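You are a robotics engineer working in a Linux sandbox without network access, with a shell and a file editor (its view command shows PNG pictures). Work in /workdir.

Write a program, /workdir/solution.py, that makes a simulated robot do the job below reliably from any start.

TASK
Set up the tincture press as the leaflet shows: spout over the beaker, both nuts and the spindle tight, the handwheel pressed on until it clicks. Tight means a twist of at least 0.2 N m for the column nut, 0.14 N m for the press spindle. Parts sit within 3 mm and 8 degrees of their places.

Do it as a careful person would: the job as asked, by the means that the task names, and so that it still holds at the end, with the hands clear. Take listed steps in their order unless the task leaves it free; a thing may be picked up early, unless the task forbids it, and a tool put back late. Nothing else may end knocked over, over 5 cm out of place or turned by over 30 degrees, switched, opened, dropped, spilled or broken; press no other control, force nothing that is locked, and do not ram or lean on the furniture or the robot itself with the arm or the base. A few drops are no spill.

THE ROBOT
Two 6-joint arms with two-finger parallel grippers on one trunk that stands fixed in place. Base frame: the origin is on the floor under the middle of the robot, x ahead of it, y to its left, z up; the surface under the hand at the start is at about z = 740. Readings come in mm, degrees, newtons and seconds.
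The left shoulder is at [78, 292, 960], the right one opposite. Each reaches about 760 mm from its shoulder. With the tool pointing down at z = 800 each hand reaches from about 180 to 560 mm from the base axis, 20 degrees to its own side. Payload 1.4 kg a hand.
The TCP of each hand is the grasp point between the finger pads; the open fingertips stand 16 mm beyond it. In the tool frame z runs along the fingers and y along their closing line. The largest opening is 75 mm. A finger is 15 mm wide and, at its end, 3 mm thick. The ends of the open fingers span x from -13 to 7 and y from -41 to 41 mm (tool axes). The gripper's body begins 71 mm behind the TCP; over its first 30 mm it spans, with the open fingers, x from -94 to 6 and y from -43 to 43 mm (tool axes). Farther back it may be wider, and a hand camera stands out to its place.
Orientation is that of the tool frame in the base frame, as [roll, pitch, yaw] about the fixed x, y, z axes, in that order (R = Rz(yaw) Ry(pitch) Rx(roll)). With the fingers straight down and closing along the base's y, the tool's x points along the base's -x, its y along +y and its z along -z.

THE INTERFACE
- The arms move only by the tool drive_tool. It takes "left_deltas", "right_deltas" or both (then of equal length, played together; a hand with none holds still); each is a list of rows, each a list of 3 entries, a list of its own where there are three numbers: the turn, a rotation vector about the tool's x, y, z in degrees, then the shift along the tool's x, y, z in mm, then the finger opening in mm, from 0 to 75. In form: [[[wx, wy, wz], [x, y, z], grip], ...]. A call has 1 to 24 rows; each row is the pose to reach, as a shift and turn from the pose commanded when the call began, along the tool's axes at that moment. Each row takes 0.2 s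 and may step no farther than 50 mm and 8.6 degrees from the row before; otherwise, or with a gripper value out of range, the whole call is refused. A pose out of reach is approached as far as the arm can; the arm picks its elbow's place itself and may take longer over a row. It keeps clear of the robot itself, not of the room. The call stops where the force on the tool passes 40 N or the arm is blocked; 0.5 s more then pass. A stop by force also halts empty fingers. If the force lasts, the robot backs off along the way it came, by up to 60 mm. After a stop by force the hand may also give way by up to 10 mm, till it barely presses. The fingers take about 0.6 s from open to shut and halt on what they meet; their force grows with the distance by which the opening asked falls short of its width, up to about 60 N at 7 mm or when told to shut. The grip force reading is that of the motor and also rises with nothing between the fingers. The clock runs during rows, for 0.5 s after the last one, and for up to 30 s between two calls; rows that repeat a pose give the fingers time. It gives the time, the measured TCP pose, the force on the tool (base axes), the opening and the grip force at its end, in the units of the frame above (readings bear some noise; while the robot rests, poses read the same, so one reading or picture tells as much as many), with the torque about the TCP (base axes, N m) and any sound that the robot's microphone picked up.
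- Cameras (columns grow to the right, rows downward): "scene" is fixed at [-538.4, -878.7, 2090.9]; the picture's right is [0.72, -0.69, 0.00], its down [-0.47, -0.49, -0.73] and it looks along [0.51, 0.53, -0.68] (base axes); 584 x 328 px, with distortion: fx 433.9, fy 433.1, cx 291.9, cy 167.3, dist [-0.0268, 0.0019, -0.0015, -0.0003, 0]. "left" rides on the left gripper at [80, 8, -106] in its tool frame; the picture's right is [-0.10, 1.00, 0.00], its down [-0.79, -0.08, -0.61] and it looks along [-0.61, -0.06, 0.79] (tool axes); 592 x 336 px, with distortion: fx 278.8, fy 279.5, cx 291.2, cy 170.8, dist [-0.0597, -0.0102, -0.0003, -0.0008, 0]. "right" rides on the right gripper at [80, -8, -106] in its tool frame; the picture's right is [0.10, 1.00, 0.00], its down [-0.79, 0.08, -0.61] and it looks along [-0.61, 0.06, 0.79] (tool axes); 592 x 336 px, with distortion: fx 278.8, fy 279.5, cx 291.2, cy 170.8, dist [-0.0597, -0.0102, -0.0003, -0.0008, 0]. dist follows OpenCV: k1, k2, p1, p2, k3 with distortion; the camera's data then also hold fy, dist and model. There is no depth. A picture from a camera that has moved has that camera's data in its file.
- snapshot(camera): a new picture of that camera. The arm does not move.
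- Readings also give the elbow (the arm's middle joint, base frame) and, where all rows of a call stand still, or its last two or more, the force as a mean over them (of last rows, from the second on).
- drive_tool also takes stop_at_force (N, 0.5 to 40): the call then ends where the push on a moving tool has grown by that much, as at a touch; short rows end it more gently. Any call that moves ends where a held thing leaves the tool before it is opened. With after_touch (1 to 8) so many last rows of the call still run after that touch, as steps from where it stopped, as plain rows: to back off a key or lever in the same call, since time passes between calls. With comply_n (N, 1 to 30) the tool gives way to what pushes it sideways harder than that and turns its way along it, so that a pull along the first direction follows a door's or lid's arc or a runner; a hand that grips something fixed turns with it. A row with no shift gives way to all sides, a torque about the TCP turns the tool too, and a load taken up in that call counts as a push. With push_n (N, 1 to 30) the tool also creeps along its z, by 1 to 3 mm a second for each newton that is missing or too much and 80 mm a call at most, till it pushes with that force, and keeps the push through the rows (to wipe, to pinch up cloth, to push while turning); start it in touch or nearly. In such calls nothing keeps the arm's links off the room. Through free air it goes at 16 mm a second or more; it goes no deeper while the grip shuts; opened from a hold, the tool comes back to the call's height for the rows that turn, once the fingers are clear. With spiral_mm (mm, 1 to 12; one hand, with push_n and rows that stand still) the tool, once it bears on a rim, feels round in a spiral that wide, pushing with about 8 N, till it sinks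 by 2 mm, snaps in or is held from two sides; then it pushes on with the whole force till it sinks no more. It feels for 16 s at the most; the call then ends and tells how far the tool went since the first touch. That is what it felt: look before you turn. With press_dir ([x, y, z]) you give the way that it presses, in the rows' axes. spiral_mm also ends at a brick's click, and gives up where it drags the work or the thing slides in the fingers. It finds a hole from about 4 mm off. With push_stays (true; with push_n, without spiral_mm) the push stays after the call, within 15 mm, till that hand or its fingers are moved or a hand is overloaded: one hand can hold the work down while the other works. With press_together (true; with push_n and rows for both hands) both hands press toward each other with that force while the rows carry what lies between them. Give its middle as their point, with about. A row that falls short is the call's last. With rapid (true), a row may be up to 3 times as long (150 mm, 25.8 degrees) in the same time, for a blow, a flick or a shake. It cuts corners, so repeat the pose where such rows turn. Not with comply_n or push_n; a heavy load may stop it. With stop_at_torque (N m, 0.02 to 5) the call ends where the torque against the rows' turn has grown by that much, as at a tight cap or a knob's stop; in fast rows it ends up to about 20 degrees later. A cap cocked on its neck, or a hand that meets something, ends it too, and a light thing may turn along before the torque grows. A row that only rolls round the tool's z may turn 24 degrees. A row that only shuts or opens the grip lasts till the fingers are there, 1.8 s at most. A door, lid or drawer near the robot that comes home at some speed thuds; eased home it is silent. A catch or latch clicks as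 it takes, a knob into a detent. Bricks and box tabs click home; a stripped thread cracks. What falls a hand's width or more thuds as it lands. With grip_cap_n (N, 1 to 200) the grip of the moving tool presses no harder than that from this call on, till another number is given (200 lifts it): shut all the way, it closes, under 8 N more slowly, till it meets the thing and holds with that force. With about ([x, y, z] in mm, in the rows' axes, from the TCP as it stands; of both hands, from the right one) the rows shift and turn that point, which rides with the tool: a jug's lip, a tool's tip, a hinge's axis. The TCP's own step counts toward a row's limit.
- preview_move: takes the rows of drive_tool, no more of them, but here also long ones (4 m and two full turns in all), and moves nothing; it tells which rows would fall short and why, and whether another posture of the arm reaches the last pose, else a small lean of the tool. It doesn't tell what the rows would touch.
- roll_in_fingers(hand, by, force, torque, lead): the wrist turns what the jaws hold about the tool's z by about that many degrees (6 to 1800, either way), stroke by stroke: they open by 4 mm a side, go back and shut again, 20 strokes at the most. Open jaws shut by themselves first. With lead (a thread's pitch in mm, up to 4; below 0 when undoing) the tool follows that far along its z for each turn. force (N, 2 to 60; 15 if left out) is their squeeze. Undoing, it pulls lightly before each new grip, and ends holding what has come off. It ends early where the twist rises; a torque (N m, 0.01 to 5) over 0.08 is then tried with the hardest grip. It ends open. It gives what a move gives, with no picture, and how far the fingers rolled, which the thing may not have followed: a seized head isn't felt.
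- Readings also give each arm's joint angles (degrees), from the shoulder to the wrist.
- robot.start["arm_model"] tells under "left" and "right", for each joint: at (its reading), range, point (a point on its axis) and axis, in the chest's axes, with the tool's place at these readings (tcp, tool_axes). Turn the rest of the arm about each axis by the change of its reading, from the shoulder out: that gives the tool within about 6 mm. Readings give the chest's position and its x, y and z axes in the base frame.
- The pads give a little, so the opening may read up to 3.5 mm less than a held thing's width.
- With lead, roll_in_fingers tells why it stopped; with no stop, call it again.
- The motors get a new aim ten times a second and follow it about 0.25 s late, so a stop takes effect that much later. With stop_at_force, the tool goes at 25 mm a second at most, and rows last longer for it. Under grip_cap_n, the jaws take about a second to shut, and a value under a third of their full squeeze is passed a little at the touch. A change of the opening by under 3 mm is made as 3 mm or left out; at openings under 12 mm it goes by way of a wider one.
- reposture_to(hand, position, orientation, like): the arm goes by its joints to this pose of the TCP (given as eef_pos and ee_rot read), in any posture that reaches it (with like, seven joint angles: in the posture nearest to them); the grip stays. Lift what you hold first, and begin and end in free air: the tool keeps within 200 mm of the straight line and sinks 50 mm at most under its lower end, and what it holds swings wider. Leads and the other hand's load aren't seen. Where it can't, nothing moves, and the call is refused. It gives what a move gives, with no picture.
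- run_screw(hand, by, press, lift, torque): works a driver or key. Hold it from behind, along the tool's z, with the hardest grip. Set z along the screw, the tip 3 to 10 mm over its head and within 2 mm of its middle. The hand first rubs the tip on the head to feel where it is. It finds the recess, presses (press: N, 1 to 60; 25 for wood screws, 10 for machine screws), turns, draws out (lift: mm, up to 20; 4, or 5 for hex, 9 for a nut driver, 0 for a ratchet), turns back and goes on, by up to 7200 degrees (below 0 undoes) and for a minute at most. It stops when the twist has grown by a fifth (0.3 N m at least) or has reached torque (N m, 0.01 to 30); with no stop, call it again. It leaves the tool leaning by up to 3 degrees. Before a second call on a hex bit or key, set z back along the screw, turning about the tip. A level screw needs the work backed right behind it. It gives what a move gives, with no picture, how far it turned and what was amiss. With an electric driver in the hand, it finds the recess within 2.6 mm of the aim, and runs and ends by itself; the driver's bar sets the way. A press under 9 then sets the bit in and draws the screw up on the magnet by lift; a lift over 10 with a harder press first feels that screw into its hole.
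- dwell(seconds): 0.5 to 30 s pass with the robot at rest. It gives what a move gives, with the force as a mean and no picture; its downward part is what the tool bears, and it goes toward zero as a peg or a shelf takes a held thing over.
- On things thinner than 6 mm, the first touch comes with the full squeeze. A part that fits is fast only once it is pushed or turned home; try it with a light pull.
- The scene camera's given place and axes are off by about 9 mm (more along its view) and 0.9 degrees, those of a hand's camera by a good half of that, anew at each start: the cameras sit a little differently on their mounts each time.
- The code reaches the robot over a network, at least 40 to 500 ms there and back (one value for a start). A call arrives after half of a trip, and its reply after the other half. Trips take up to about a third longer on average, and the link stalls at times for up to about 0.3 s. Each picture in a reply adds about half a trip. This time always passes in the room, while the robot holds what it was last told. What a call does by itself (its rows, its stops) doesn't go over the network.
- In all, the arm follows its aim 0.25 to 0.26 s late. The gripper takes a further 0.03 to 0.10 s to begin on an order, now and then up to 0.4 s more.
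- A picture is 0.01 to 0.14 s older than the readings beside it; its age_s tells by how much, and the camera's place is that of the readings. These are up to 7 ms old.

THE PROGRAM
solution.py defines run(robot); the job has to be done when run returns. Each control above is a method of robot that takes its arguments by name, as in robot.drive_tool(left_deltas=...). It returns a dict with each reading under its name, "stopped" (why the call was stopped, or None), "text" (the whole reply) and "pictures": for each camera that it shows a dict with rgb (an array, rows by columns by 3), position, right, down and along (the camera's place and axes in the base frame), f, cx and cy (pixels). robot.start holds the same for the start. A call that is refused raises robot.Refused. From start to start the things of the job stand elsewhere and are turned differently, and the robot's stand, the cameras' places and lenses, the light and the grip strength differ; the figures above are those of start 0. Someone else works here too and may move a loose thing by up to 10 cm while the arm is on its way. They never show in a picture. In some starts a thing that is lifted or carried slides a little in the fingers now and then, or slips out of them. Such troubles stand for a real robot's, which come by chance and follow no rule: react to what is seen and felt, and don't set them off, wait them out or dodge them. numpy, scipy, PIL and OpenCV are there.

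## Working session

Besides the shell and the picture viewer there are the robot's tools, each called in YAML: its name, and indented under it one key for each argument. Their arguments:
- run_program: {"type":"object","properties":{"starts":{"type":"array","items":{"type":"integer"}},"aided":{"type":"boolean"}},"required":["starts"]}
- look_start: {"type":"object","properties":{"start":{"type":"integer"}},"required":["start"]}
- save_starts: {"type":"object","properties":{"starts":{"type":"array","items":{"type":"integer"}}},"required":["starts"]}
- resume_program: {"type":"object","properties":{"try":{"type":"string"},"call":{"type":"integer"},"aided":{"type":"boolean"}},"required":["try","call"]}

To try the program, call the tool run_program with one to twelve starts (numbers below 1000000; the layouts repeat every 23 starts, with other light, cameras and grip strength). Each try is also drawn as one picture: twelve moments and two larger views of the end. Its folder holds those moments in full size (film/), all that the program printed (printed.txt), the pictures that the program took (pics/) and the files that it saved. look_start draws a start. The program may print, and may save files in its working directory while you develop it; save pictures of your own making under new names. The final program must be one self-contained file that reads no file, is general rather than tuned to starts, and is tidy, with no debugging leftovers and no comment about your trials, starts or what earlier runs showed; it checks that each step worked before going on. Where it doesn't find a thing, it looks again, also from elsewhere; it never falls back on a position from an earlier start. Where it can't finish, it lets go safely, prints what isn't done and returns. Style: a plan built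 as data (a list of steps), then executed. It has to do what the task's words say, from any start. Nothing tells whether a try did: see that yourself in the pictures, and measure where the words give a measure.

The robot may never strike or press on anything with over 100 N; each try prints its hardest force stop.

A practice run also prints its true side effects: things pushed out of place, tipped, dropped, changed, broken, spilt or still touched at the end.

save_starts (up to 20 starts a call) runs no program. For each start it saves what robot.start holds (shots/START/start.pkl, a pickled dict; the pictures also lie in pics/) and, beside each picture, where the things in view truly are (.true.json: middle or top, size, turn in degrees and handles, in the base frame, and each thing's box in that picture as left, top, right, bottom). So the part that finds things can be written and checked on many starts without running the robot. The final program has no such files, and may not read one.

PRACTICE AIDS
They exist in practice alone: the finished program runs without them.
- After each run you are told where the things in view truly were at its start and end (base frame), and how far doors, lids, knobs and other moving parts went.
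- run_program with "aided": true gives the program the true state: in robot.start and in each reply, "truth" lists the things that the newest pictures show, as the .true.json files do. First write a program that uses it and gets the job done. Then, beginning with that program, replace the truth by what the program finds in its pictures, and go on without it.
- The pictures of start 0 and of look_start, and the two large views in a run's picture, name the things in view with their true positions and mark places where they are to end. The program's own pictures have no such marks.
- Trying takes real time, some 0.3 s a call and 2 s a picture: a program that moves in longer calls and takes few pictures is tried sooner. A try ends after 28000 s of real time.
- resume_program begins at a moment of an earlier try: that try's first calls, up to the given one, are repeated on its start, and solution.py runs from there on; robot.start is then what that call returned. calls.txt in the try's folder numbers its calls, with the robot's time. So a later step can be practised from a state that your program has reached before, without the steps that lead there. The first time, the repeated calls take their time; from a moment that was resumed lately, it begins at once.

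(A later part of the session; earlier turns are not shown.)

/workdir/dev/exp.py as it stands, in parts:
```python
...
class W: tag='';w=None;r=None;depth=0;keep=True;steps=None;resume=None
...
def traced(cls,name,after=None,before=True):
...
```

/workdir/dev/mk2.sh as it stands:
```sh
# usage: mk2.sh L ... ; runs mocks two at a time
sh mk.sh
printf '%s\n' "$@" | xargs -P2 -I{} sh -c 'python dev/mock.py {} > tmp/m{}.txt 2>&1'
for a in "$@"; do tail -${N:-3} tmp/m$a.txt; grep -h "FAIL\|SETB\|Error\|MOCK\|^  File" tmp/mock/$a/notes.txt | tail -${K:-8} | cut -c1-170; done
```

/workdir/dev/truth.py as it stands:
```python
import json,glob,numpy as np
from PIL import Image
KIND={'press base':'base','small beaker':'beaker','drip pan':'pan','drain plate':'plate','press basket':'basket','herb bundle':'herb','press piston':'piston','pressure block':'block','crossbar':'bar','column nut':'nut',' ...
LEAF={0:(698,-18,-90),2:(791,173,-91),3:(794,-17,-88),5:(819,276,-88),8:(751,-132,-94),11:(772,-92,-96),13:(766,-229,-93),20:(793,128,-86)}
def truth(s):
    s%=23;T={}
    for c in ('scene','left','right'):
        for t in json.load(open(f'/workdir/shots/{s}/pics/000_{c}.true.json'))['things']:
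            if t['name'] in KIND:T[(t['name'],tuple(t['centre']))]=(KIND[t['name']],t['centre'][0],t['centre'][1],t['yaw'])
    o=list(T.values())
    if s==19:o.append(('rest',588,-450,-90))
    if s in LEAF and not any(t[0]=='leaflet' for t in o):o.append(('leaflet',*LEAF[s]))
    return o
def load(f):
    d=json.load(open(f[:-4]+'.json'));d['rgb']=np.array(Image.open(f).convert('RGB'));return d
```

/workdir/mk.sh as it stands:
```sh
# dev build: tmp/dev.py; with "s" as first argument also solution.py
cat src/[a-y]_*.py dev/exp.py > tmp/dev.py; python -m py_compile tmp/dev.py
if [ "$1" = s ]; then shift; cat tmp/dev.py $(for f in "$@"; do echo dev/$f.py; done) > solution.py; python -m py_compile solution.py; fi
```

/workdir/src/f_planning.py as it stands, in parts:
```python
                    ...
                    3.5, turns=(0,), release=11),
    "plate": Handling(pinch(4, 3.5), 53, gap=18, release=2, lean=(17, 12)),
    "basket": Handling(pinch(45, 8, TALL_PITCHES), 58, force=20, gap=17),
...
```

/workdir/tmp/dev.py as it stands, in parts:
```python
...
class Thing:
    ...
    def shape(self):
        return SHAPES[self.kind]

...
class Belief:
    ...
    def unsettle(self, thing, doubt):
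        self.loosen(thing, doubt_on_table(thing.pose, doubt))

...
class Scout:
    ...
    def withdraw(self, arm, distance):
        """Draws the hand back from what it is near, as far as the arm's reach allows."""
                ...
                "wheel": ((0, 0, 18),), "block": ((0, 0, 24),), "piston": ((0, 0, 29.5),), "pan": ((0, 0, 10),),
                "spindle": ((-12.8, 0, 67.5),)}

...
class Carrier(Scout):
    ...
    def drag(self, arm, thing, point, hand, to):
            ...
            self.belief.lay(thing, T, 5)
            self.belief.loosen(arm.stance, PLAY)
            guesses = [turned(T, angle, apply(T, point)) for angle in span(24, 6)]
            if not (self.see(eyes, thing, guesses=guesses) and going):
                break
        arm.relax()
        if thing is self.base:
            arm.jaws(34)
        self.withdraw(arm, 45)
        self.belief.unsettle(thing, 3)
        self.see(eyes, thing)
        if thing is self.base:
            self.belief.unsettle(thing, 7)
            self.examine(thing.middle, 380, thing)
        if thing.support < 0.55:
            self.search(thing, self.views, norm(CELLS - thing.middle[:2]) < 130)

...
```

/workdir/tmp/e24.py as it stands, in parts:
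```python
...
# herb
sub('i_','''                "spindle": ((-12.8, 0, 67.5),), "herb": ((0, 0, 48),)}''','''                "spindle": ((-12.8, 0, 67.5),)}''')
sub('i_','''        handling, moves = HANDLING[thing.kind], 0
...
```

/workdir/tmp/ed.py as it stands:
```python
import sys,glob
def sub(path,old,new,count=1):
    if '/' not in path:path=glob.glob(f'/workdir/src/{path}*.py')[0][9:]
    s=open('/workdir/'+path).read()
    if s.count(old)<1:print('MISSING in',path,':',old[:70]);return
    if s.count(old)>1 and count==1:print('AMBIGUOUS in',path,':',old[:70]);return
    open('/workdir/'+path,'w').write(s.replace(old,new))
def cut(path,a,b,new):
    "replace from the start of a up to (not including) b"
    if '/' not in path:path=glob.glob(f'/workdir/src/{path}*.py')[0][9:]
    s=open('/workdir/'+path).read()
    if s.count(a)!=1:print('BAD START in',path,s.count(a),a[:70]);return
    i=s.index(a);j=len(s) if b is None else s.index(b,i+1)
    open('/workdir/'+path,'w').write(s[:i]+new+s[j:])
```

```bash
cd /workdir/tmp; cat > e27.py <<'E'
from ed import *
sub('i_','''                "spindle": ((-12.8, 0, 67.5),)}''','''                "spindle": ((-12.8, 0, 67.5),), "herb": ((0, 0, 48),)}''')
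sub('i_','''        self.withdraw(arm, 45)
        self.belief.unsettle(thing, 3)''','''        self.withdraw(arm, 45)
        thing.fell |= thing.shape.height > 40
        self.belief.unsettle(thing, 3)''')
E
python e27.py; cd ..; N=1 K=4 sh dev/mk2.sh 0 19; grep -n "STEP 6" -A44 tmp/mock/0/notes.txt | grep -v "see\|search" | cut -c1-200
```

```text
L0 t 1778 calls 808 pics 270 cpu 212 not home: [] 
 140  342 SETBACK the jaws missed the plate ['stack', 'fetch', 'take', 'reach_for', 'grasp']
 152  360 SETBACK the jaws missed the plate ['stack', 'fetch', 'take', 'reach_for', 'grasp']
 164  379 SETBACK the jaws missed the plate ['stack', 'fetch', 'take', 'reach_for', 'grasp']
 178  398 SETBACK the jaws missed the plate ['stack', 'fetch', 'take', 'reach_for', 'grasp']
L19 t 1908 calls 907 pics 312 cpu 172 not home: [] 
188: 241  505 STEP 6 put the herb bundle in the basket
189- 241  505  take herb .
193- 244  519   > confirm True herb s0.80 e[0 0 0] z24 t0/0
194- 244  519   grasp L herb [-0. -0.  0.]p180 [-4.  0. 46.]p35
198- 251  527   > grasp True local[-29.4  -0.   35. ] open47.75 pitch35 herb s0.80 e[0 0 0] z72 t0/0
199- 251  527  set_down L . .
201- 255  541   let_go L
203- 258  544  take herb .
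207- 260  548   > confirm True herb s0.80 e[0 0 0] z24 t0/0
208- 260  548   grasp L herb [0. 0. 0.]p180 [-4.  0. 45.]p10
212- 267  556   > grasp True local[ 4.1 -0.1 44.9] open47.5 pitch10 herb s0.80 e[0 0 0] z74 t0/0
213- 267  556  insert L herb 0.0
217- 277  572   > touch_down rel[-0.   0.  48.2] tilt0.0 yaw0 herb s0.80 e[0 0 0] z147 t0/0
219- 280  578   > ease_down True rel[-0.  -0.  34.5] tilt0.0 yaw-0 herb s0.80 e[0 0 0] z134 t0/0 lag[-0.  -0.  -0.1  0.1  0.   0. ]
220- 280  578  > insert reach379 pitch10
221- 281  580  let_go L
223- 285  583 > stack rel[ 0. -0.  0.] tilt0.0 yaw-0 herb s0.80 e[0 0 0] z99 t0/0
224- 285  583 DONE 6 herb
225- 285  583 STEP 7 put the piston in the basket
226- 285  583  take piston .
230- 289  596   > confirm True piston s0.80 e[0 0 0] z15 t0/0
231- 289  596   grasp L piston [ 0. -0.  0.]p180 [-4.  0. 32.]p15
```

```bash
cd /workdir; sed -i 's/"plate": Handling(pinch(4, 3.5)/"plate": Handling(pinch(3.5, 3.5)/' src/f_planning.py; cat >> dev/exp.py <<'E'
traced(Carrier,'slip_off',lambda w,r,a:f'open{a.opening} '+' '.join(f"{t['name'][-5:]} z{t['centre'][2]-740:.0f} t{t['tilt']}" for t in W.r.last if t['name'] in('drip pan','drain plate')))
E
N=1 K=4 sh dev/mk2.sh 4 12; grep -n "STEP 4" -A44 tmp/mock/4/notes.txt | grep -v "see\|search" | cut -c1-200; sh mk.sh s
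```

```text
L4 t 1839 calls 858 pics 298 cpu 183 not home: [] 
L12 t 1899 calls 879 pics 304 cpu 198 not home: [] 
  42   92    MOCK touch plate place_base -4.3
  44   96 SETBACK the jaws missed the plate ['place_base', 'haul', 'put_aside', 'take', 'reach_for', 'grasp']
  56  115 SETBACK the jaws missed the plate ['place_base', 'haul', 'put_aside', 'take', 'reach_for', 'grasp']
128: 170  352 STEP 4 lay the drain plate on the pan's pin
129- 170  352  take plate .
133- 173  364   > confirm True plate s0.80 e[0 0 0] z5 t0/0
134- 173  364   grasp R plate [0. 0. 0.]p180 [-6.  0. 20.]p45
138- 180  373   > grasp True local[ 8.7  0.  18.3] open51.5 pitch45 plate s0.80 e[0 0 0] z50 t0/0
139- 180  373  set_down R . .
141- 185  392   let_go R
143- 188  396  take plate .
147- 190  399   > confirm True plate s0.80 e[0 0 0] z5 t0/0
148- 190  399   grasp R plate [-0. -0.  0.]p180 [-4.  0. 21.]p15
152- 197  408   > grasp True local[ 0.  -0.1 20.7] open52.5 pitch15 plate s0.80 e[0 0 0] z53 t0/0
153- 197  408  insert R plate 105.0
158- 210  431   > touch_down rel[0. 0. 0.] tilt0.0 yaw105 plate s0.80 e[0 0 0] z70 t0/0
160- 213  436   > ease_down True rel[ 0. -0.  0.] tilt0.0 yaw105 plate s0.80 e[0 0 0] z70 t0/0 lag[ 0.   0.9  0.5  0.4 -0.   0.1]
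161- 213  436  > insert reach436 pitch15
162- 214  438  slip_off R
163- 219  445  > slip_off open43.7 p pan z73 t0 plate z70 t0
165- 221  445 > stack rel[0. 0. 0.] tilt0.0 yaw105 plate s0.80 e[0 0 0] z70 t0/0
166- 221  445 DONE 4 plate
167- 221  445 STEP 5 stand the basket round the plate
168- 221  445  take basket .
172- 224  461   > confirm True basket s0.80 e[0 0 0] z35 t0/0
```

```bash
cd /workdir; sed -n 1,40p tmp/mock/12/notes.txt | cut -c1-200; grep -n "def \|plate" dev/mock.py | cut -c1-220 | head -40
```

```text
   0    0 STEP 0 find the parts
   0    0 survey
   0    0  # regain l aim [31.8 17.3 85.6 77.2 90.4 31.5] dev [ 0.  -0.1 -0.1  0.   0.   0. ] F [0.2, 0.1, -0.3] [0.01, -0.02, -0.02]
   1    1  # regain r aim [27.7 10.  94.9 75.1 89.4 27.2] dev [ 0.  -0.1 -0.1  0.   0.   0. ] F [0, 0, 0] [0, 0, 0]
  17   17 > survey [([0., 0., 0., 0., 0., 0.]), ([0., 0., 0., 0., 0., 0.])] block s0.80 e[0 0 0] z12 t0/0; plate s0.80 e[0 0 0] z5 t0/0; herb s0.80 e[0 0 0] z24 t0/0; wheel s0.80 e[0 0 0] z9 t0/0; pis
  17   17 DONE 0 g
  17   17 STEP 1 draw the base near
  17   17 > plan_haul haul c9.9 R pt[ 72.  22. 110.] pitch60 to[454.  61.] way['plate', 'herb', 'pan']
  17   17 put_aside pan .
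  17   17  take pan .
  21   54    see l
  21   54    search pan (.) .
  21   54    > search True pan s0.80 e[0 0 0] z11 t0/0 y0
  21   54   > confirm True pan s0.80 e[0 0 0] z11 t0/0 y0
  21   54   grasp L pan [0. 0. 0.]p180 [ 35. -14.  24.]p20
  23   56    see l pan s0.80 e[0 0 0] z11 t0/0 y0
  25   58    see l pan s0.80 e[0 0 0] z11 t0/0 y0
  28   62    see l pan s0.80 e[0 0 0] z61 t0/0 y-0
  28   62   > grasp True local[ 3.4 36.9 24.6] open2.0 pitch20 pan s0.80 e[0 0 0] z61 t0/0 y-0
  28   62  set_down L . .
  30   68   see l pan s0.80 e[0 0 0] z41 t0/0 y0
  32   74   let_go L
  35   77   see l pan s0.80 e[0 0 0] z11 t0/0 y0
  35   77 > plan_haul haul c8.4 R pt[ 72.  22. 110.] pitch60 to[454.  61.] way['plate', 'herb']
  35   77 put_aside plate .
  35   77  take plate .
  38   88    see r
  38   88    search plate (.) .
  38   88    > search True plate s0.80 e[0 0 0] z5 t0/0
  38   88   > confirm True plate s0.80 e[0 0 0] z5 t0/0
  38   88   grasp R plate [0. 0. 0.]p180 [-5.  0. 21.]p35
  40   90    see r plate s0.80 e[0 0 0] z5 t0/0
  42   92    see r plate s0.80 e[0 0 0] z5 t0/0
  42   92    MOCK touch plate place_base -4.3
  44   96 SETBACK the jaws missed the plate ['place_base', 'haul', 'put_aside', 'take', 'reach_for', 'grasp']
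  44   96 recover
  48  102 > plan_haul haul c8.5 R pt[ 72.  22. 110.] pitch60 to[454.  61.] way['plate', 'herb']
  48  102 put_aside plate .
  48  102  take plate .
  50  107    see r
8:HOME=dict(beaker=[(0,-45.5,20)],pan=[(0,22,62)],plate=[(0,22,65)],basket=[(0,22,65)],herb=[(0,22,75)],piston=[(0,22,123)],block=[(0,22,148)],bar=[(0,22,178.5)],nut=[(72,22,196.3),(-72,22,196.3)],spindle=[(0,22,163.5)],
10:ENTRY=dict(beaker=4,pan=6,plate=12,basket=12,herb=60,piston=12,block=5,bar=26.5,nut=8.7,spindle=37,wheel=10)
13:    def __init__(s):
23:    def truth(s):
28:    def say(s,key,*a):
30:    def reply(s,text=''):
34:    def tick(s,dt):s.n+=1;c=time.process_time();s.t+=dt+c-s.cpu;s.cpu=c
35:    def snapshot(s,camera):
39:    def reposture_to(s,hand,position,orientation,like=None):
41:    def home(s,t):
44:    def go(s,h,T,grip,exact=False):
110:    def drive_tool(s,left_deltas=None,right_deltas=None,**k):
118:def adopt(thing,c):
123:def match(self,view,thing,needed=.4,guesses=None,tries=0):
128:def pick_out(belief,views,thing,allowed):
```

```bash
cd /workdir; grep -h "SETBACK" runs/02[015]_start*/notes.txt | sed 's/^ *[0-9]* *[0-9]* *SETBACK //; s/\[.*//' | sort | uniq -c | sort -rn; rm -rf old/src_028; cp -r src old/src_028; sh mk.sh s; tail -3 solution.py; df -h . | tail -1
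```

```text
     53 the arms cannot get there 
     25 the basket is nowhere to be seen 
     18 something holds the arm back 
      9 the plate could not be taken 
      6 the plate sits askew 
      6 the beaker would not go in 
      6 the basket sits askew 
      5 the piston is nowhere to be seen 
      5 the nut would not go in 
      5 the hand did not get to the plate 
      4 the piston would not go in 
      4 the pan is nowhere to be seen 
      4 the hand did not get to the beaker 
      4 the hand did not get to the basket 
      4 the beaker sits askew 
      3 the jaws missed the herb 
      3 the hand did not get to the spindle 
      3 the hand did not get to the pan 
      3 the hand did not get to the herb 
      3 stopped in row 6 (left hand): the held thing left the tool; the commanded pose is now the measured one 
      2 the herb is nowhere to be seen 
      2 no grip on the plate suits its seat 
      1 the way for the bar could not be cleared 
      1 the spindle could not be taken 
      1 the pan would not go in 
      1 the jaws missed the spindle 
      1 the herb does not show in the fingers 
      1 the hand did not get to the wheel 
      1 the hand did not get to the piston 
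      1 the hand did not get to the nut 
      1 the basket has turned too far in the fingers 
      1 the bar sits askew 
      1 stopped in row 9 (left hand): the held thing left the tool; the commanded pose is now the measured one 
      1 stopped in row 8 (right hand): the held thing left the tool; the commanded pose is now the measured one 
      1 stopped in row 7 (left hand): the held thing left the tool; the commanded pose is now the measured one 
      1 stopped in row 6 (right hand): the held thing left the tool; the commanded pose is now the measured one 
      1 stopped in row 5 (right hand): the held thing left the tool; the commanded pose is now the measured one 
      1 stopped in row 4 (right hand): the held thing left the tool; the commanded pose is now the measured one 
      1 stopped in row 13 (left hand): the arm was blocked (forearm on the robot's body); the commanded pose is now the measured one 
      1 stopped in row 11 (right hand): the held thing left the tool; the commanded pose is now the measured one 
      1 stopped in row 11 (left hand): the force on the tool passed its limit at 51 N (the readings are from after the stop); the commanded pose is now the measured one 
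    note('# regain',self.side[0],'aim',self.aim,'dev',self.joints-self.aim-self.sag,'F',W.r.rep[self.side+'_ft_force'],W.r.rep[self.side+'_torque']);return _regain(self,q)
Arm.regain=regain
traced(Carrier,'slip_off',lambda w,r,a:f'open{a.opening} '+' '.join(f"{t['name'][-5:]} z{t['centre'][2]-740:.0f} t{t['tilt']}" for t in W.r.last if t['name'] in('drip pan','drain plate')))
/dev/vda        252G  9.8G   72G  12% /
```

run_program:
  starts: [52,53,54,55,57,58,59,60,61,64,66,69]
  aided: true

```text
start 52: the program ran to its end; ended at 1737 s after 783 calls; force stops 0; side effects: none; picture: runs/028_start52/film.png
truly, at the start (base frame, mm): press base middle [456.0, -224.0, 842.0], turned -92.0 degrees; small beaker middle [319.0, -277.0, 760.0], turned 102.0 degrees; drip pan middle [288.0, -17.0, 751.0], turned -2.0 degrees; drain plate middle [390.0, -24.0, 745.0], turned 71.0 degrees; press basket middle [311.0, -125.0, 775.0], turned -125.0 degrees; herb bundle middle [431.0, 301.0, 764.0], turned -116.0 degrees; press piston middle [484.0, 94.0, 755.0], turned 105.0 degrees; pressure block middle [230.0, -182.0, 752.0], turned 180.0 degrees; crossbar middle [643.0, -544.0, 751.0], turned 157.0 degrees; column nut middle [589.0, -201.0, 747.0], turned -50.0 degrees; column nut middle [581.0, -285.0, 747.0], turned 37.0 degrees; press spindle middle [288.0, -357.0, 751.0], turned -139.0 degrees; handwheel middle [334.0, -458.0, 749.0], turned 54.0 degrees; screw rest middle [438.0, -550.0, 757.0], turned -90.0 degrees
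truly, at the end (base frame, mm): press base middle [352.0, -142.0, 842.0], turned -52.0 degrees; small beaker middle [317.0, -170.0, 780.0], turned 71.0 degrees; drip pan middle [360.0, -136.0, 813.0], turned -52.0 degrees; press basket middle [370.0, -129.0, 840.0], turned -74.0 degrees; press piston middle [370.0, -129.0, 878.0], turned 94.0 degrees; pressure block middle [369.0, -129.0, 895.0], turned 56.0 degrees; crossbar middle [370.0, -129.0, 929.0], turned 127.0 degrees; column nut middle [414.0, -185.0, 944.0], turned -69.0 degrees; column nut middle [325.0, -71.0, 943.0], turned 107.0 degrees; press spindle middle [370.0, -129.0, 946.0], turned -119.0 degrees; handwheel middle [370.0, -129.0, 985.0], turned 145.0 degrees; screw rest middle [438.0, -550.0, 757.0], turned -90.0 degrees
The press is set up.

start 53: the program ran to its end; ended at 2633 s after 1027 calls; force stops 1, the hardest at 40 N; side effects: none; picture: runs/028_start53/film.png
truly, at the start (base frame, mm): press base middle [431.0, -457.0, 842.0], turned 43.0 degrees; small beaker middle [407.0, -268.0, 760.0], turned 124.0 degrees; drip pan middle [694.0, -313.0, 751.0], turned -39.0 degrees; drain plate middle [764.0, -200.0, 745.0], turned 55.0 degrees; press basket middle [637.0, -213.0, 775.0], turned 130.0 degrees; herb bundle middle [534.0, -302.0, 764.0], turned -48.0 degrees; press piston middle [450.0, -91.0, 755.0], turned -17.0 degrees; pressure block middle [554.0, -194.0, 752.0], turned 45.0 degrees; crossbar middle [240.0, -749.0, 751.0], turned 40.0 degrees; column nut middle [491.0, -582.0, 747.0], turned 86.0 degrees; column nut middle [285.0, -526.0, 747.0], turned -108.0 degrees; press spindle middle [425.0, -632.0, 751.0], turned -136.0 degrees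; handwheel middle [259.0, -362.0, 749.0], turned -36.0 degrees; screw rest middle [168.0, -663.0, 757.0], turned -135.0 degrees
truly, at the end (base frame, mm): press base middle [427.0, -251.0, 842.0], turned 62.0 degrees; small beaker middle [467.0, -274.0, 780.0], turned 155.0 degrees; drip pan middle [418.0, -247.0, 813.0], turned 61.0 degrees; press basket middle [407.0, -242.0, 840.0], turned 4.0 degrees; press piston middle [408.0, -242.0, 878.0], turned -92.0 degrees; pressure block middle [407.0, -241.0, 895.0], turned -133.0 degrees; crossbar middle [408.0, -241.0, 929.0], turned -118.0 degrees; column nut middle [374.0, -305.0, 943.0], turned 88.0 degrees; column nut middle [442.0, -178.0, 943.0], turned -79.0 degrees; press spindle middle [408.0, -241.0, 946.0], turned -142.0 degrees; handwheel middle [408.0, -241.0, 985.0], turned -102.0 degrees; screw rest middle [168.0, -663.0, 757.0], turned -135.0 degrees
The press is set up.

start 54: the program ran to its end; ended at 2063 s after 919 calls; force stops 0; side effects: none; picture: runs/028_start54/film.png
truly, at the start (base frame, mm): press base middle [483.0, -76.0, 842.0], turned -169.0 degrees; small beaker middle [265.0, -365.0, 760.0], turned -138.0 degrees; drip pan middle [399.0, 174.0, 751.0], turned 89.0 degrees; drain plate middle [355.0, 294.0, 745.0], turned 87.0 degrees; press basket middle [536.0, 345.0, 775.0], turned -160.0 degrees; herb bundle middle [284.0, -114.0, 764.0], turned 66.0 degrees; press piston middle [537.0, 152.0, 755.0], turned -118.0 degrees; pressure block middle [296.0, 88.0, 752.0], turned -105.0 degrees; crossbar middle [589.0, -502.0, 751.0], turned 36.0 degrees; column nut middle [355.0, -543.0, 747.0], turned -129.0 degrees; column nut middle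 [597.0, -246.0, 747.0], turned 3.0 degrees; press spindle middle [329.0, -289.0, 751.0], turned 19.0 degrees; handwheel middle [526.0, -252.0, 749.0], turned 74.0 degrees; screw rest middle [438.0, -450.0, 757.0], turned -90.0 degrees; leaflet middle [751.0, -132.0, 873.0], turned -94.0 degrees
truly, at the end (base frame, mm): press base middle [402.0, -107.0, 842.0], turned 177.0 degrees; small beaker middle [405.0, -61.0, 780.0], turned -25.0 degrees; drip pan middle [401.0, -116.0, 813.0], turned 177.0 degrees; press basket middle [400.0, -127.0, 840.0], turned 96.0 degrees; press piston middle [401.0, -128.0, 878.0], turned 161.0 degrees; pressure block middle [401.0, -128.0, 895.0], turned 178.0 degrees; crossbar middle [400.0, -129.0, 929.0], turned -3.0 degrees; column nut middle [473.0, -133.0, 943.0], turned -49.0 degrees; column nut middle [329.0, -124.0, 943.0], turned 36.0 degrees; press spindle middle [401.0, -129.0, 946.0], turned -30.0 degrees; handwheel middle [400.0, -129.0, 985.0], turned 78.0 degrees; screw rest middle [438.0, -450.0, 757.0], turned -90.0 degrees
The press is set up.

start 55: the program ran to its end; ended at 2119 s after 982 calls; force stops 0; side effects: none; picture: runs/028_start55/film.png
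truly, at the start (base frame, mm): press base middle [535.0, -46.0, 842.0], turned 4.0 degrees; small beaker middle [394.0, -415.0, 760.0], turned 147.0 degrees; drip pan middle [539.0, 172.0, 751.0], turned -155.0 degrees; drain plate middle [312.0, 409.0, 745.0], turned -147.0 degrees; press basket middle [510.0, 473.0, 775.0], turned 13.0 degrees; herb bundle middle [432.0, 228.0, 764.0], turned 174.0 degrees; press piston middle [685.0, 271.0, 755.0], turned -4.0 degrees; pressure block middle [302.0, 208.0, 752.0], turned -46.0 degrees; crossbar middle [607.0, -455.0, 751.0], turned -103.0 degrees; column nut middle [519.0, -435.0, 747.0], turned 58.0 degrees; column nut middle [303.0, -368.0, 747.0], turned 60.0 degrees; press spindle middle [340.0, -232.0, 751.0], turned 84.0 degrees; handwheel middle [337.0, -30.0, 749.0], turned 162.0 degrees; screw rest middle [488.0, -350.0, 757.0], turned -90.0 degrees
truly, at the end (base frame, mm): press base middle [390.0, -47.0, 842.0], turned 0.0 degrees; small beaker middle [389.0, -93.0, 780.0], turned -102.0 degrees; drip pan middle [390.0, -37.0, 813.0], turned 2.0 degrees; press basket middle [389.0, -26.0, 840.0], turned -27.0 degrees; press piston middle [389.0, -27.0, 878.0], turned -99.0 degrees; pressure block middle [389.0, -26.0, 895.0], turned -30.0 degrees; crossbar middle [389.0, -25.0, 929.0], turned 1.0 degrees; column nut middle [318.0, -25.0, 943.0], turned -163.0 degrees; column nut middle [462.0, -25.0, 943.0], turned 114.0 degrees; press spindle middle [389.0, -26.0, 946.0], turned -91.0 degrees; handwheel middle [389.0, -25.0, 985.0], turned 154.0 degrees; screw rest middle [488.0, -350.0, 757.0], turned -90.0 degrees
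The press is set up.

start 57: the program ran to its end; ended at 2292 s after 1046 calls; force stops 2, the hardest at 40 N; side effects: none; picture: runs/028_start57/film.png
truly, at the start (base frame, mm): press base middle [408.0, -182.0, 842.0], turned 89.0 degrees; small beaker middle [343.0, -454.0, 760.0], turned -3.0 degrees; drip pan middle [582.0, 44.0, 751.0], turned -99.0 degrees; drain plate middle [413.0, 131.0, 745.0], turned 91.0 degrees; press basket middle [409.0, 241.0, 775.0], turned -102.0 degrees; herb bundle middle [505.0, 148.0, 764.0], turned -7.0 degrees; press piston middle [694.0, 183.0, 755.0], turned 78.0 degrees; pressure block middle [489.0, -8.0, 752.0], turned -180.0 degrees; crossbar middle [540.0, -347.0, 751.0], turned 104.0 degrees; column nut middle [575.0, -206.0, 747.0], turned 123.0 degrees; column nut middle [287.0, -152.0, 747.0], turned 85.0 degrees; press spindle middle [710.0, -406.0, 751.0], turned 59.0 degrees; handwheel middle [448.0, -606.0, 749.0], turned -143.0 degrees; screw rest middle [488.0, -500.0, 757.0], turned -90.0 degrees
truly, at the end (base frame, mm): press base middle [372.0, -85.0, 842.0], turned 70.0 degrees; small beaker middle [414.0, -101.0, 780.0], turned 73.0 degrees; drip pan middle [362.0, -82.0, 813.0], turned 70.0 degrees; press basket middle [351.0, -77.0, 840.0], turned 171.0 degrees; press piston middle [351.0, -77.0, 878.0], turned 39.0 degrees; pressure block middle [351.0, -77.0, 895.0], turned -156.0 degrees; crossbar middle [351.0, -78.0, 929.0], turned -110.0 degrees; column nut middle [376.0, -10.0, 943.0], turned 151.0 degrees; column nut middle [327.0, -146.0, 943.0], turned 72.0 degrees; press spindle middle [351.0, -78.0, 946.0], turned -29.0 degrees; handwheel middle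 [351.0, -78.0, 985.0], turned -41.0 degrees; screw rest middle [488.0, -500.0, 757.0], turned -90.0 degrees
The press is set up.

start 58: the program ran to its end; ended at 2556 s after 1269 calls; force stops 0; side effects: none; picture: runs/028_start58/film.png
truly, at the start (base frame, mm): press base middle [573.0, -32.0, 842.0], turned 88.0 degrees; small beaker middle [352.0, -413.0, 760.0], turned -69.0 degrees; drip pan middle [389.0, -9.0, 751.0], turned -117.0 degrees; drain plate middle [397.0, 118.0, 745.0], turned 15.0 degrees; press basket middle [377.0, 353.0, 775.0], turned -174.0 degrees; herb bundle middle [481.0, 128.0, 764.0], turned -10.0 degrees; press piston middle [677.0, 216.0, 755.0], turned 4.0 degrees; pressure block middle [495.0, 344.0, 752.0], turned 3.0 degrees; crossbar middle [607.0, -290.0, 751.0], turned -89.0 degrees; column nut middle [427.0, -479.0, 747.0], turned -91.0 degrees; column nut middle [538.0, -239.0, 747.0], turned -46.0 degrees; press spindle middle [378.0, -121.0, 751.0], turned 170.0 degrees; handwheel middle [409.0, -223.0, 749.0], turned 25.0 degrees; screw rest middle [488.0, -400.0, 757.0], turned -90.0 degrees
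truly, at the end (base frame, mm): press base middle [440.0, -87.0, 842.0], turned 108.0 degrees; small beaker middle [483.0, -72.0, 780.0], turned 120.0 degrees; drip pan middle [431.0, -90.0, 813.0], turned 106.0 degrees; press basket middle [419.0, -92.0, 840.0], turned 141.0 degrees; press piston middle [419.0, -93.0, 878.0], turned 6.0 degrees; pressure block middle [419.0, -92.0, 895.0], turned -75.0 degrees; crossbar middle [419.0, -93.0, 929.0], turned 109.0 degrees; column nut middle [442.0, -162.0, 943.0], turned -26.0 degrees; column nut middle [396.0, -25.0, 943.0], turned 7.0 degrees; press spindle middle [419.0, -93.0, 946.0], turned -149.0 degrees; handwheel middle [419.0, -93.0, 985.0], turned 29.0 degrees; screw rest middle [488.0, -400.0, 757.0], turned -90.0 degrees
The press is set up.

start 59: the program ran to its end; ended at 2164 s after 955 calls; force stops 0; side effects: none; picture: runs/028_start59/film.png
truly, at the start (base frame, mm): press base middle [411.0, -191.0, 842.0], turned 167.0 degrees; small beaker middle [244.0, -167.0, 760.0], turned -49.0 degrees; drip pan middle [279.0, 30.0, 751.0], turned 14.0 degrees; drain plate middle [361.0, 210.0, 745.0], turned 10.0 degrees; press basket middle [475.0, 147.0, 775.0], turned 142.0 degrees; herb bundle middle [579.0, 172.0, 764.0], turned 86.0 degrees; press piston middle [632.0, 88.0, 755.0], turned -73.0 degrees; pressure block middle [573.0, -78.0, 752.0], turned 72.0 degrees; crossbar middle [471.0, -354.0, 751.0], turned 178.0 degrees; column nut middle [581.0, -210.0, 747.0], turned 166.0 degrees; column nut middle [248.0, -410.0, 747.0], turned 1.0 degrees; press spindle middle [313.0, -334.0, 751.0], turned -22.0 degrees; handwheel middle [316.0, -566.0, 749.0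], turned -92.0 degrees; screw rest middle [438.0, -550.0, 757.0], turned -90.0 degrees
truly, at the end (base frame, mm): press base middle [382.0, -92.0, 842.0], turned 163.0 degrees; small beaker middle [394.0, -48.0, 780.0], turned 101.0 degrees; drip pan middle [378.0, -102.0, 813.0], turned 164.0 degrees; press basket middle [374.0, -114.0, 840.0], turned 171.0 degrees; press piston middle [375.0, -114.0, 878.0], turned -90.0 degrees; pressure block middle [375.0, -114.0, 895.0], turned 8.0 degrees; crossbar middle [376.0, -113.0, 929.0], turned 163.0 degrees; column nut middle [306.0, -92.0, 943.0], turned -143.0 degrees; column nut middle [444.0, -133.0, 943.0], turned 145.0 degrees; press spindle middle [376.0, -114.0, 946.0], turned -103.0 degrees; handwheel middle [376.0, -113.0, 985.0], turned -4.0 degrees; screw rest middle [438.0, -550.0, 757.0], turned -90.0 degrees
The press is set up.

start 60: the program ran to its end; ended at 2434 s after 995 calls; force stops 0; side effects: none; picture: runs/028_start60/film.png
truly, at the start (base frame, mm): press base middle [527.0, 39.0, 842.0], turned -124.0 degrees; small beaker middle [410.0, -248.0, 760.0], turned 136.0 degrees; drip pan middle [390.0, 437.0, 751.0], turned -169.0 degrees; drain plate middle [350.0, -41.0, 745.0], turned 23.0 degrees; press basket middle [664.0, 403.0, 775.0], turned 160.0 degrees; herb bundle middle [348.0, 214.0, 764.0], turned -136.0 degrees; press piston middle [573.0, 385.0, 755.0], turned 29.0 degrees; pressure block middle [520.0, 256.0, 752.0], turned 11.0 degrees; crossbar middle [452.0, -144.0, 751.0], turned -12.0 degrees; column nut middle [320.0, -143.0, 747.0], turned 141.0 degrees; column nut middle [573.0, -117.0, 747.0], turned -86.0 degrees; press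 spindle middle [408.0, -427.0, 751.0], turned -26.0 degrees; handwheel middle [325.0, -301.0, 749.0], turned 60.0 degrees; screw rest middle [488.0, -300.0, 757.0], turned -90.0 degrees
truly, at the end (base frame, mm): press base middle [388.0, -67.0, 842.0], turned -94.0 degrees; small beaker middle [343.0, -63.0, 780.0], turned 129.0 degrees; drip pan middle [398.0, -68.0, 813.0], turned -93.0 degrees; press basket middle [409.0, -68.0, 840.0], turned 148.0 degrees; press piston middle [410.0, -68.0, 878.0], turned -12.0 degrees; pressure block middle [410.0, -68.0, 895.0], turned -65.0 degrees; crossbar middle [411.0, -69.0, 929.0], turned 86.0 degrees; column nut middle [415.0, 3.0, 943.0], turned -179.0 degrees; column nut middle [405.0, -140.0, 943.0], turned -68.0 degrees; press spindle middle [411.0, -69.0, 946.0], turned -119.0 degrees; handwheel middle [411.0, -69.0, 985.0], turned 41.0 degrees; screw rest middle [488.0, -300.0, 757.0], turned -90.0 degrees; cleaning cloth middle [483.0, -692.0, 921.0], its own corners [[413.0, -614.0, 913.0], [409.0, -624.0, 919.0], [394.0, -632.0, 922.0], [418.0, -613.0, 929.0]], 27% lying open
The press is set up.

start 61: the program ran to its end; ended at 2941 s after 1278 calls; force stops 0; side effects: none; picture: runs/028_start61/film.png
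truly, at the start (base frame, mm): press base middle [556.0, -10.0, 842.0], turned -90.0 degrees; small beaker middle [377.0, -379.0, 760.0], turned -68.0 degrees; drip pan middle [590.0, 187.0, 751.0], turned 122.0 degrees; drain plate middle [724.0, 310.0, 745.0], turned -144.0 degrees; press basket middle [395.0, 404.0, 775.0], turned 44.0 degrees; herb bundle middle [355.0, 204.0, 764.0], turned -119.0 degrees; press piston middle [541.0, 472.0, 755.0], turned -179.0 degrees; pressure block middle [419.0, 28.0, 752.0], turned 104.0 degrees; crossbar middle [686.0, -5.0, 751.0], turned 89.0 degrees; column nut middle [458.0, -322.0, 747.0], turned -58.0 degrees; column nut middle [376.0, -92.0, 747.0], turned -155.0 degrees; press spindle middle [544.0, -227.0, 751.0], turned -30.0 degrees; handwheel middle [401.0, -195.0, 749.0], turned 12.0 degrees
truly, at the end (base frame, mm): press base middle [449.0, 138.0, 842.0], turned -57.0 degrees; small beaker middle [410.0, 113.0, 780.0], turned 3.0 degrees; drip pan middle [457.0, 143.0, 813.0], turned -56.0 degrees; press basket middle [467.0, 151.0, 840.0], turned -14.0 degrees; press piston middle [467.0, 150.0, 878.0], turned 97.0 degrees; pressure block middle [466.0, 150.0, 895.0], turned 67.0 degrees; crossbar middle [467.0, 150.0, 929.0], turned -57.0 degrees; column nut middle [428.0, 211.0, 943.0], turned 43.0 degrees; column nut middle [506.0, 89.0, 943.0], turned -83.0 degrees; press spindle middle [467.0, 150.0, 946.0], turned -162.0 degrees; handwheel middle [467.0, 150.0, 985.0], turned 45.0 degrees; screw rest middle [538.0, -350.0, 757.0], turned -90.0 degrees
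The press is set up.

start 64: the program ran to its end; ended at 2895 s after 1191 calls; force stops 0; side effects: none; picture: runs/028_start64/film.png
truly, at the start (base frame, mm): press base middle [470.0, -56.0, 842.0], turned -90.0 degrees; small beaker middle [692.0, -378.0, 760.0], turned 67.0 degrees; drip pan middle [342.0, 190.0, 751.0], turned 174.0 degrees; drain plate middle [753.0, 312.0, 745.0], turned 130.0 degrees; press basket middle [566.0, 238.0, 775.0], turned -114.0 degrees; herb bundle middle [534.0, 107.0, 764.0], turned 106.0 degrees; press piston middle [340.0, 353.0, 755.0], turned 84.0 degrees; pressure block middle [465.0, 242.0, 752.0], turned -19.0 degrees; crossbar middle [562.0, -325.0, 751.0], turned -83.0 degrees; column nut middle [661.0, -15.0, 747.0], turned 84.0 degrees; column nut middle [339.0, -40.0, 747.0], turned -86.0 degrees; press spindle middle [714.0, -291.0, 751.0], turned -34.0 degrees; handwheel middle [437.0, -496.0, 749.0], turned 91.0 degrees; screw rest middle [488.0, -400.0, 757.0], turned -90.0 degrees; cleaning cloth middle [483.0, -792.0, 921.0], its own corners [[413.0, -714.0, 913.0], [409.0, -724.0, 919.0], [394.0, -732.0, 922.0], [418.0, -713.0, 929.0]], 27% lying open
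truly, at the end (base frame, mm): press base middle [415.0, -99.0, 842.0], turned -84.0 degrees; small beaker middle [370.0, -104.0, 780.0], turned 88.0 degrees; drip pan middle [426.0, -98.0, 813.0], turned -84.0 degrees; press basket middle [438.0, -95.0, 840.0], turned 170.0 degrees; press piston middle [438.0, -96.0, 878.0], turned -27.0 degrees; pressure block middle [438.0, -97.0, 894.0], turned -94.0 degrees; crossbar middle [438.0, -97.0, 929.0], turned 96.0 degrees; column nut middle [430.0, -25.0, 943.0], turned 75.0 degrees; column nut middle [445.0, -168.0, 943.0], turned -60.0 degrees; press spindle middle [438.0, -97.0, 946.0], turned -100.0 degrees; handwheel middle [438.0, -97.0, 985.0], turned 133.0 degrees; screw rest middle [488.0, -400.0, 757.0], turned -90.0 degrees
The press is set up.

start 66: the program ran to its end; ended at 2103 s after 956 calls; force stops 0; side effects: none; picture: runs/028_start66/film.png
truly, at the start (base frame, mm): press base middle [506.0, 140.0, 842.0], turned -90.0 degrees; small beaker middle [319.0, 192.0, 760.0], turned 154.0 degrees; drip pan middle [561.0, 331.0, 751.0], turned -163.0 degrees; drain plate middle [389.0, 136.0, 745.0], turned 0.0 degrees; press basket middle [549.0, 453.0, 775.0], turned 14.0 degrees; herb bundle middle [553.0, 554.0, 764.0], turned 128.0 degrees; press piston middle [371.0, 265.0, 755.0], turned -6.0 degrees; pressure block middle [305.0, 53.0, 752.0], turned -76.0 degrees; crossbar middle [731.0, -165.0, 751.0], turned 4.0 degrees; column nut middle [622.0, -5.0, 747.0], turned -114.0 degrees; column nut middle [388.0, 34.0, 747.0], turned -114.0 degrees; press spindle middle [624.0, 97.0, 751.0], turned 134.0 degrees; handwheel middle [380.0, -186.0, 749.0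], turned 68.0 degrees; screw rest middle [488.0, -200.0, 757.0], turned -90.0 degrees
truly, at the end (base frame, mm): press base middle [427.0, 177.0, 842.0], turned -131.0 degrees; small beaker middle [393.0, 208.0, 780.0], turned 171.0 degrees; drip pan middle [435.0, 170.0, 813.0], turned -132.0 degrees; press basket middle [443.0, 162.0, 840.0], turned -119.0 degrees; press piston middle [443.0, 162.0, 878.0], turned -52.0 degrees; pressure block middle [443.0, 162.0, 895.0], turned -83.0 degrees; crossbar middle [444.0, 162.0, 929.0], turned 49.0 degrees; column nut middle [492.0, 217.0, 943.0], turned -54.0 degrees; column nut middle [396.0, 109.0, 943.0], turned -155.0 degrees; press spindle middle [444.0, 162.0, 946.0], turned -99.0 degrees; handwheel middle [444.0, 162.0, 985.0], turned 92.0 degrees; cleaning cloth middle [483.0, -592.0, 921.0], its own corners [[413.0, -514.0, 913.0], [409.0, -524.0, 919.0], [394.0, -532.0, 922.0], [418.0, -513.0, 929.0]], 27% lying open; screw rest middle [488.0, -200.0, 757.0], turned -90.0 degrees
The press is set up.

start 69: the program ran to its end; ended at 1894 s after 915 calls; force stops 0; side effects: none; picture: runs/028_start69/film.png
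truly, at the start (base frame, mm): press base middle [457.0, 246.0, 842.0], turned 73.0 degrees; small beaker middle [417.0, -218.0, 760.0], turned -19.0 degrees; drip pan middle [329.0, 490.0, 751.0], turned 174.0 degrees; drain plate middle [221.0, 49.0, 745.0], turned 31.0 degrees; press basket middle [230.0, 414.0, 775.0], turned 6.0 degrees; herb bundle middle [205.0, 248.0, 764.0], turned 132.0 degrees; press piston middle [289.0, 238.0, 755.0], turned 96.0 degrees; pressure block middle [449.0, 415.0, 752.0], turned 32.0 degrees; crossbar middle [377.0, -53.0, 751.0], turned 107.0 degrees; column nut middle [459.0, -140.0, 747.0], turned -107.0 degrees; column nut middle [492.0, -78.0, 747.0], turned 166.0 degrees; press spindle middle [499.0, -317.0, 751.0], turned -51.0 degrees; handwheel middle [542.0, -163.0, 749.0], turned -32.0 degrees; screw rest middle [388.0, -300.0, 757.0], turned -90.0 degrees; cleaning cloth middle [383.0, -692.0, 921.0], its own corners [[313.0, -614.0, 913.0], [309.0, -624.0, 919.0], [294.0, -632.0, 922.0], [318.0, -613.0, 929.0]], 27% lying open; watering can middle [628.0, -700.0, 1061.0], turned 0.0 degrees
truly, at the end (base frame, mm): press base middle [377.0, 200.0, 842.0], turned 58.0 degrees; small beaker middle [415.0, 176.0, 780.0], turned 16.0 degrees; drip pan middle [368.0, 206.0, 813.0], turned 56.0 degrees; press basket middle [357.0, 213.0, 840.0], turned 19.0 degrees; press piston middle [358.0, 213.0, 878.0], turned 128.0 degrees; pressure block middle [357.0, 213.0, 895.0], turned -69.0 degrees; crossbar middle [358.0, 213.0, 929.0], turned -122.0 degrees; column nut middle [320.0, 151.0, 943.0], turned -77.0 degrees; column nut middle [397.0, 273.0, 943.0], turned -137.0 degrees; handwheel middle [358.0,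 213.0, 985.0], turned -1.0 degrees; screw rest middle [388.0, -300.0, 757.0], turned -90.0 degrees; cleaning cloth middle [383.0, -692.0, 921.0], its own corners [[313.0, -614.0, 913.0], [309.0, -624.0, 919.0], [294.0, -632.0, 922.0], [318.0, -613.0, 929.0]], 27% lying open
The press is set up.
```

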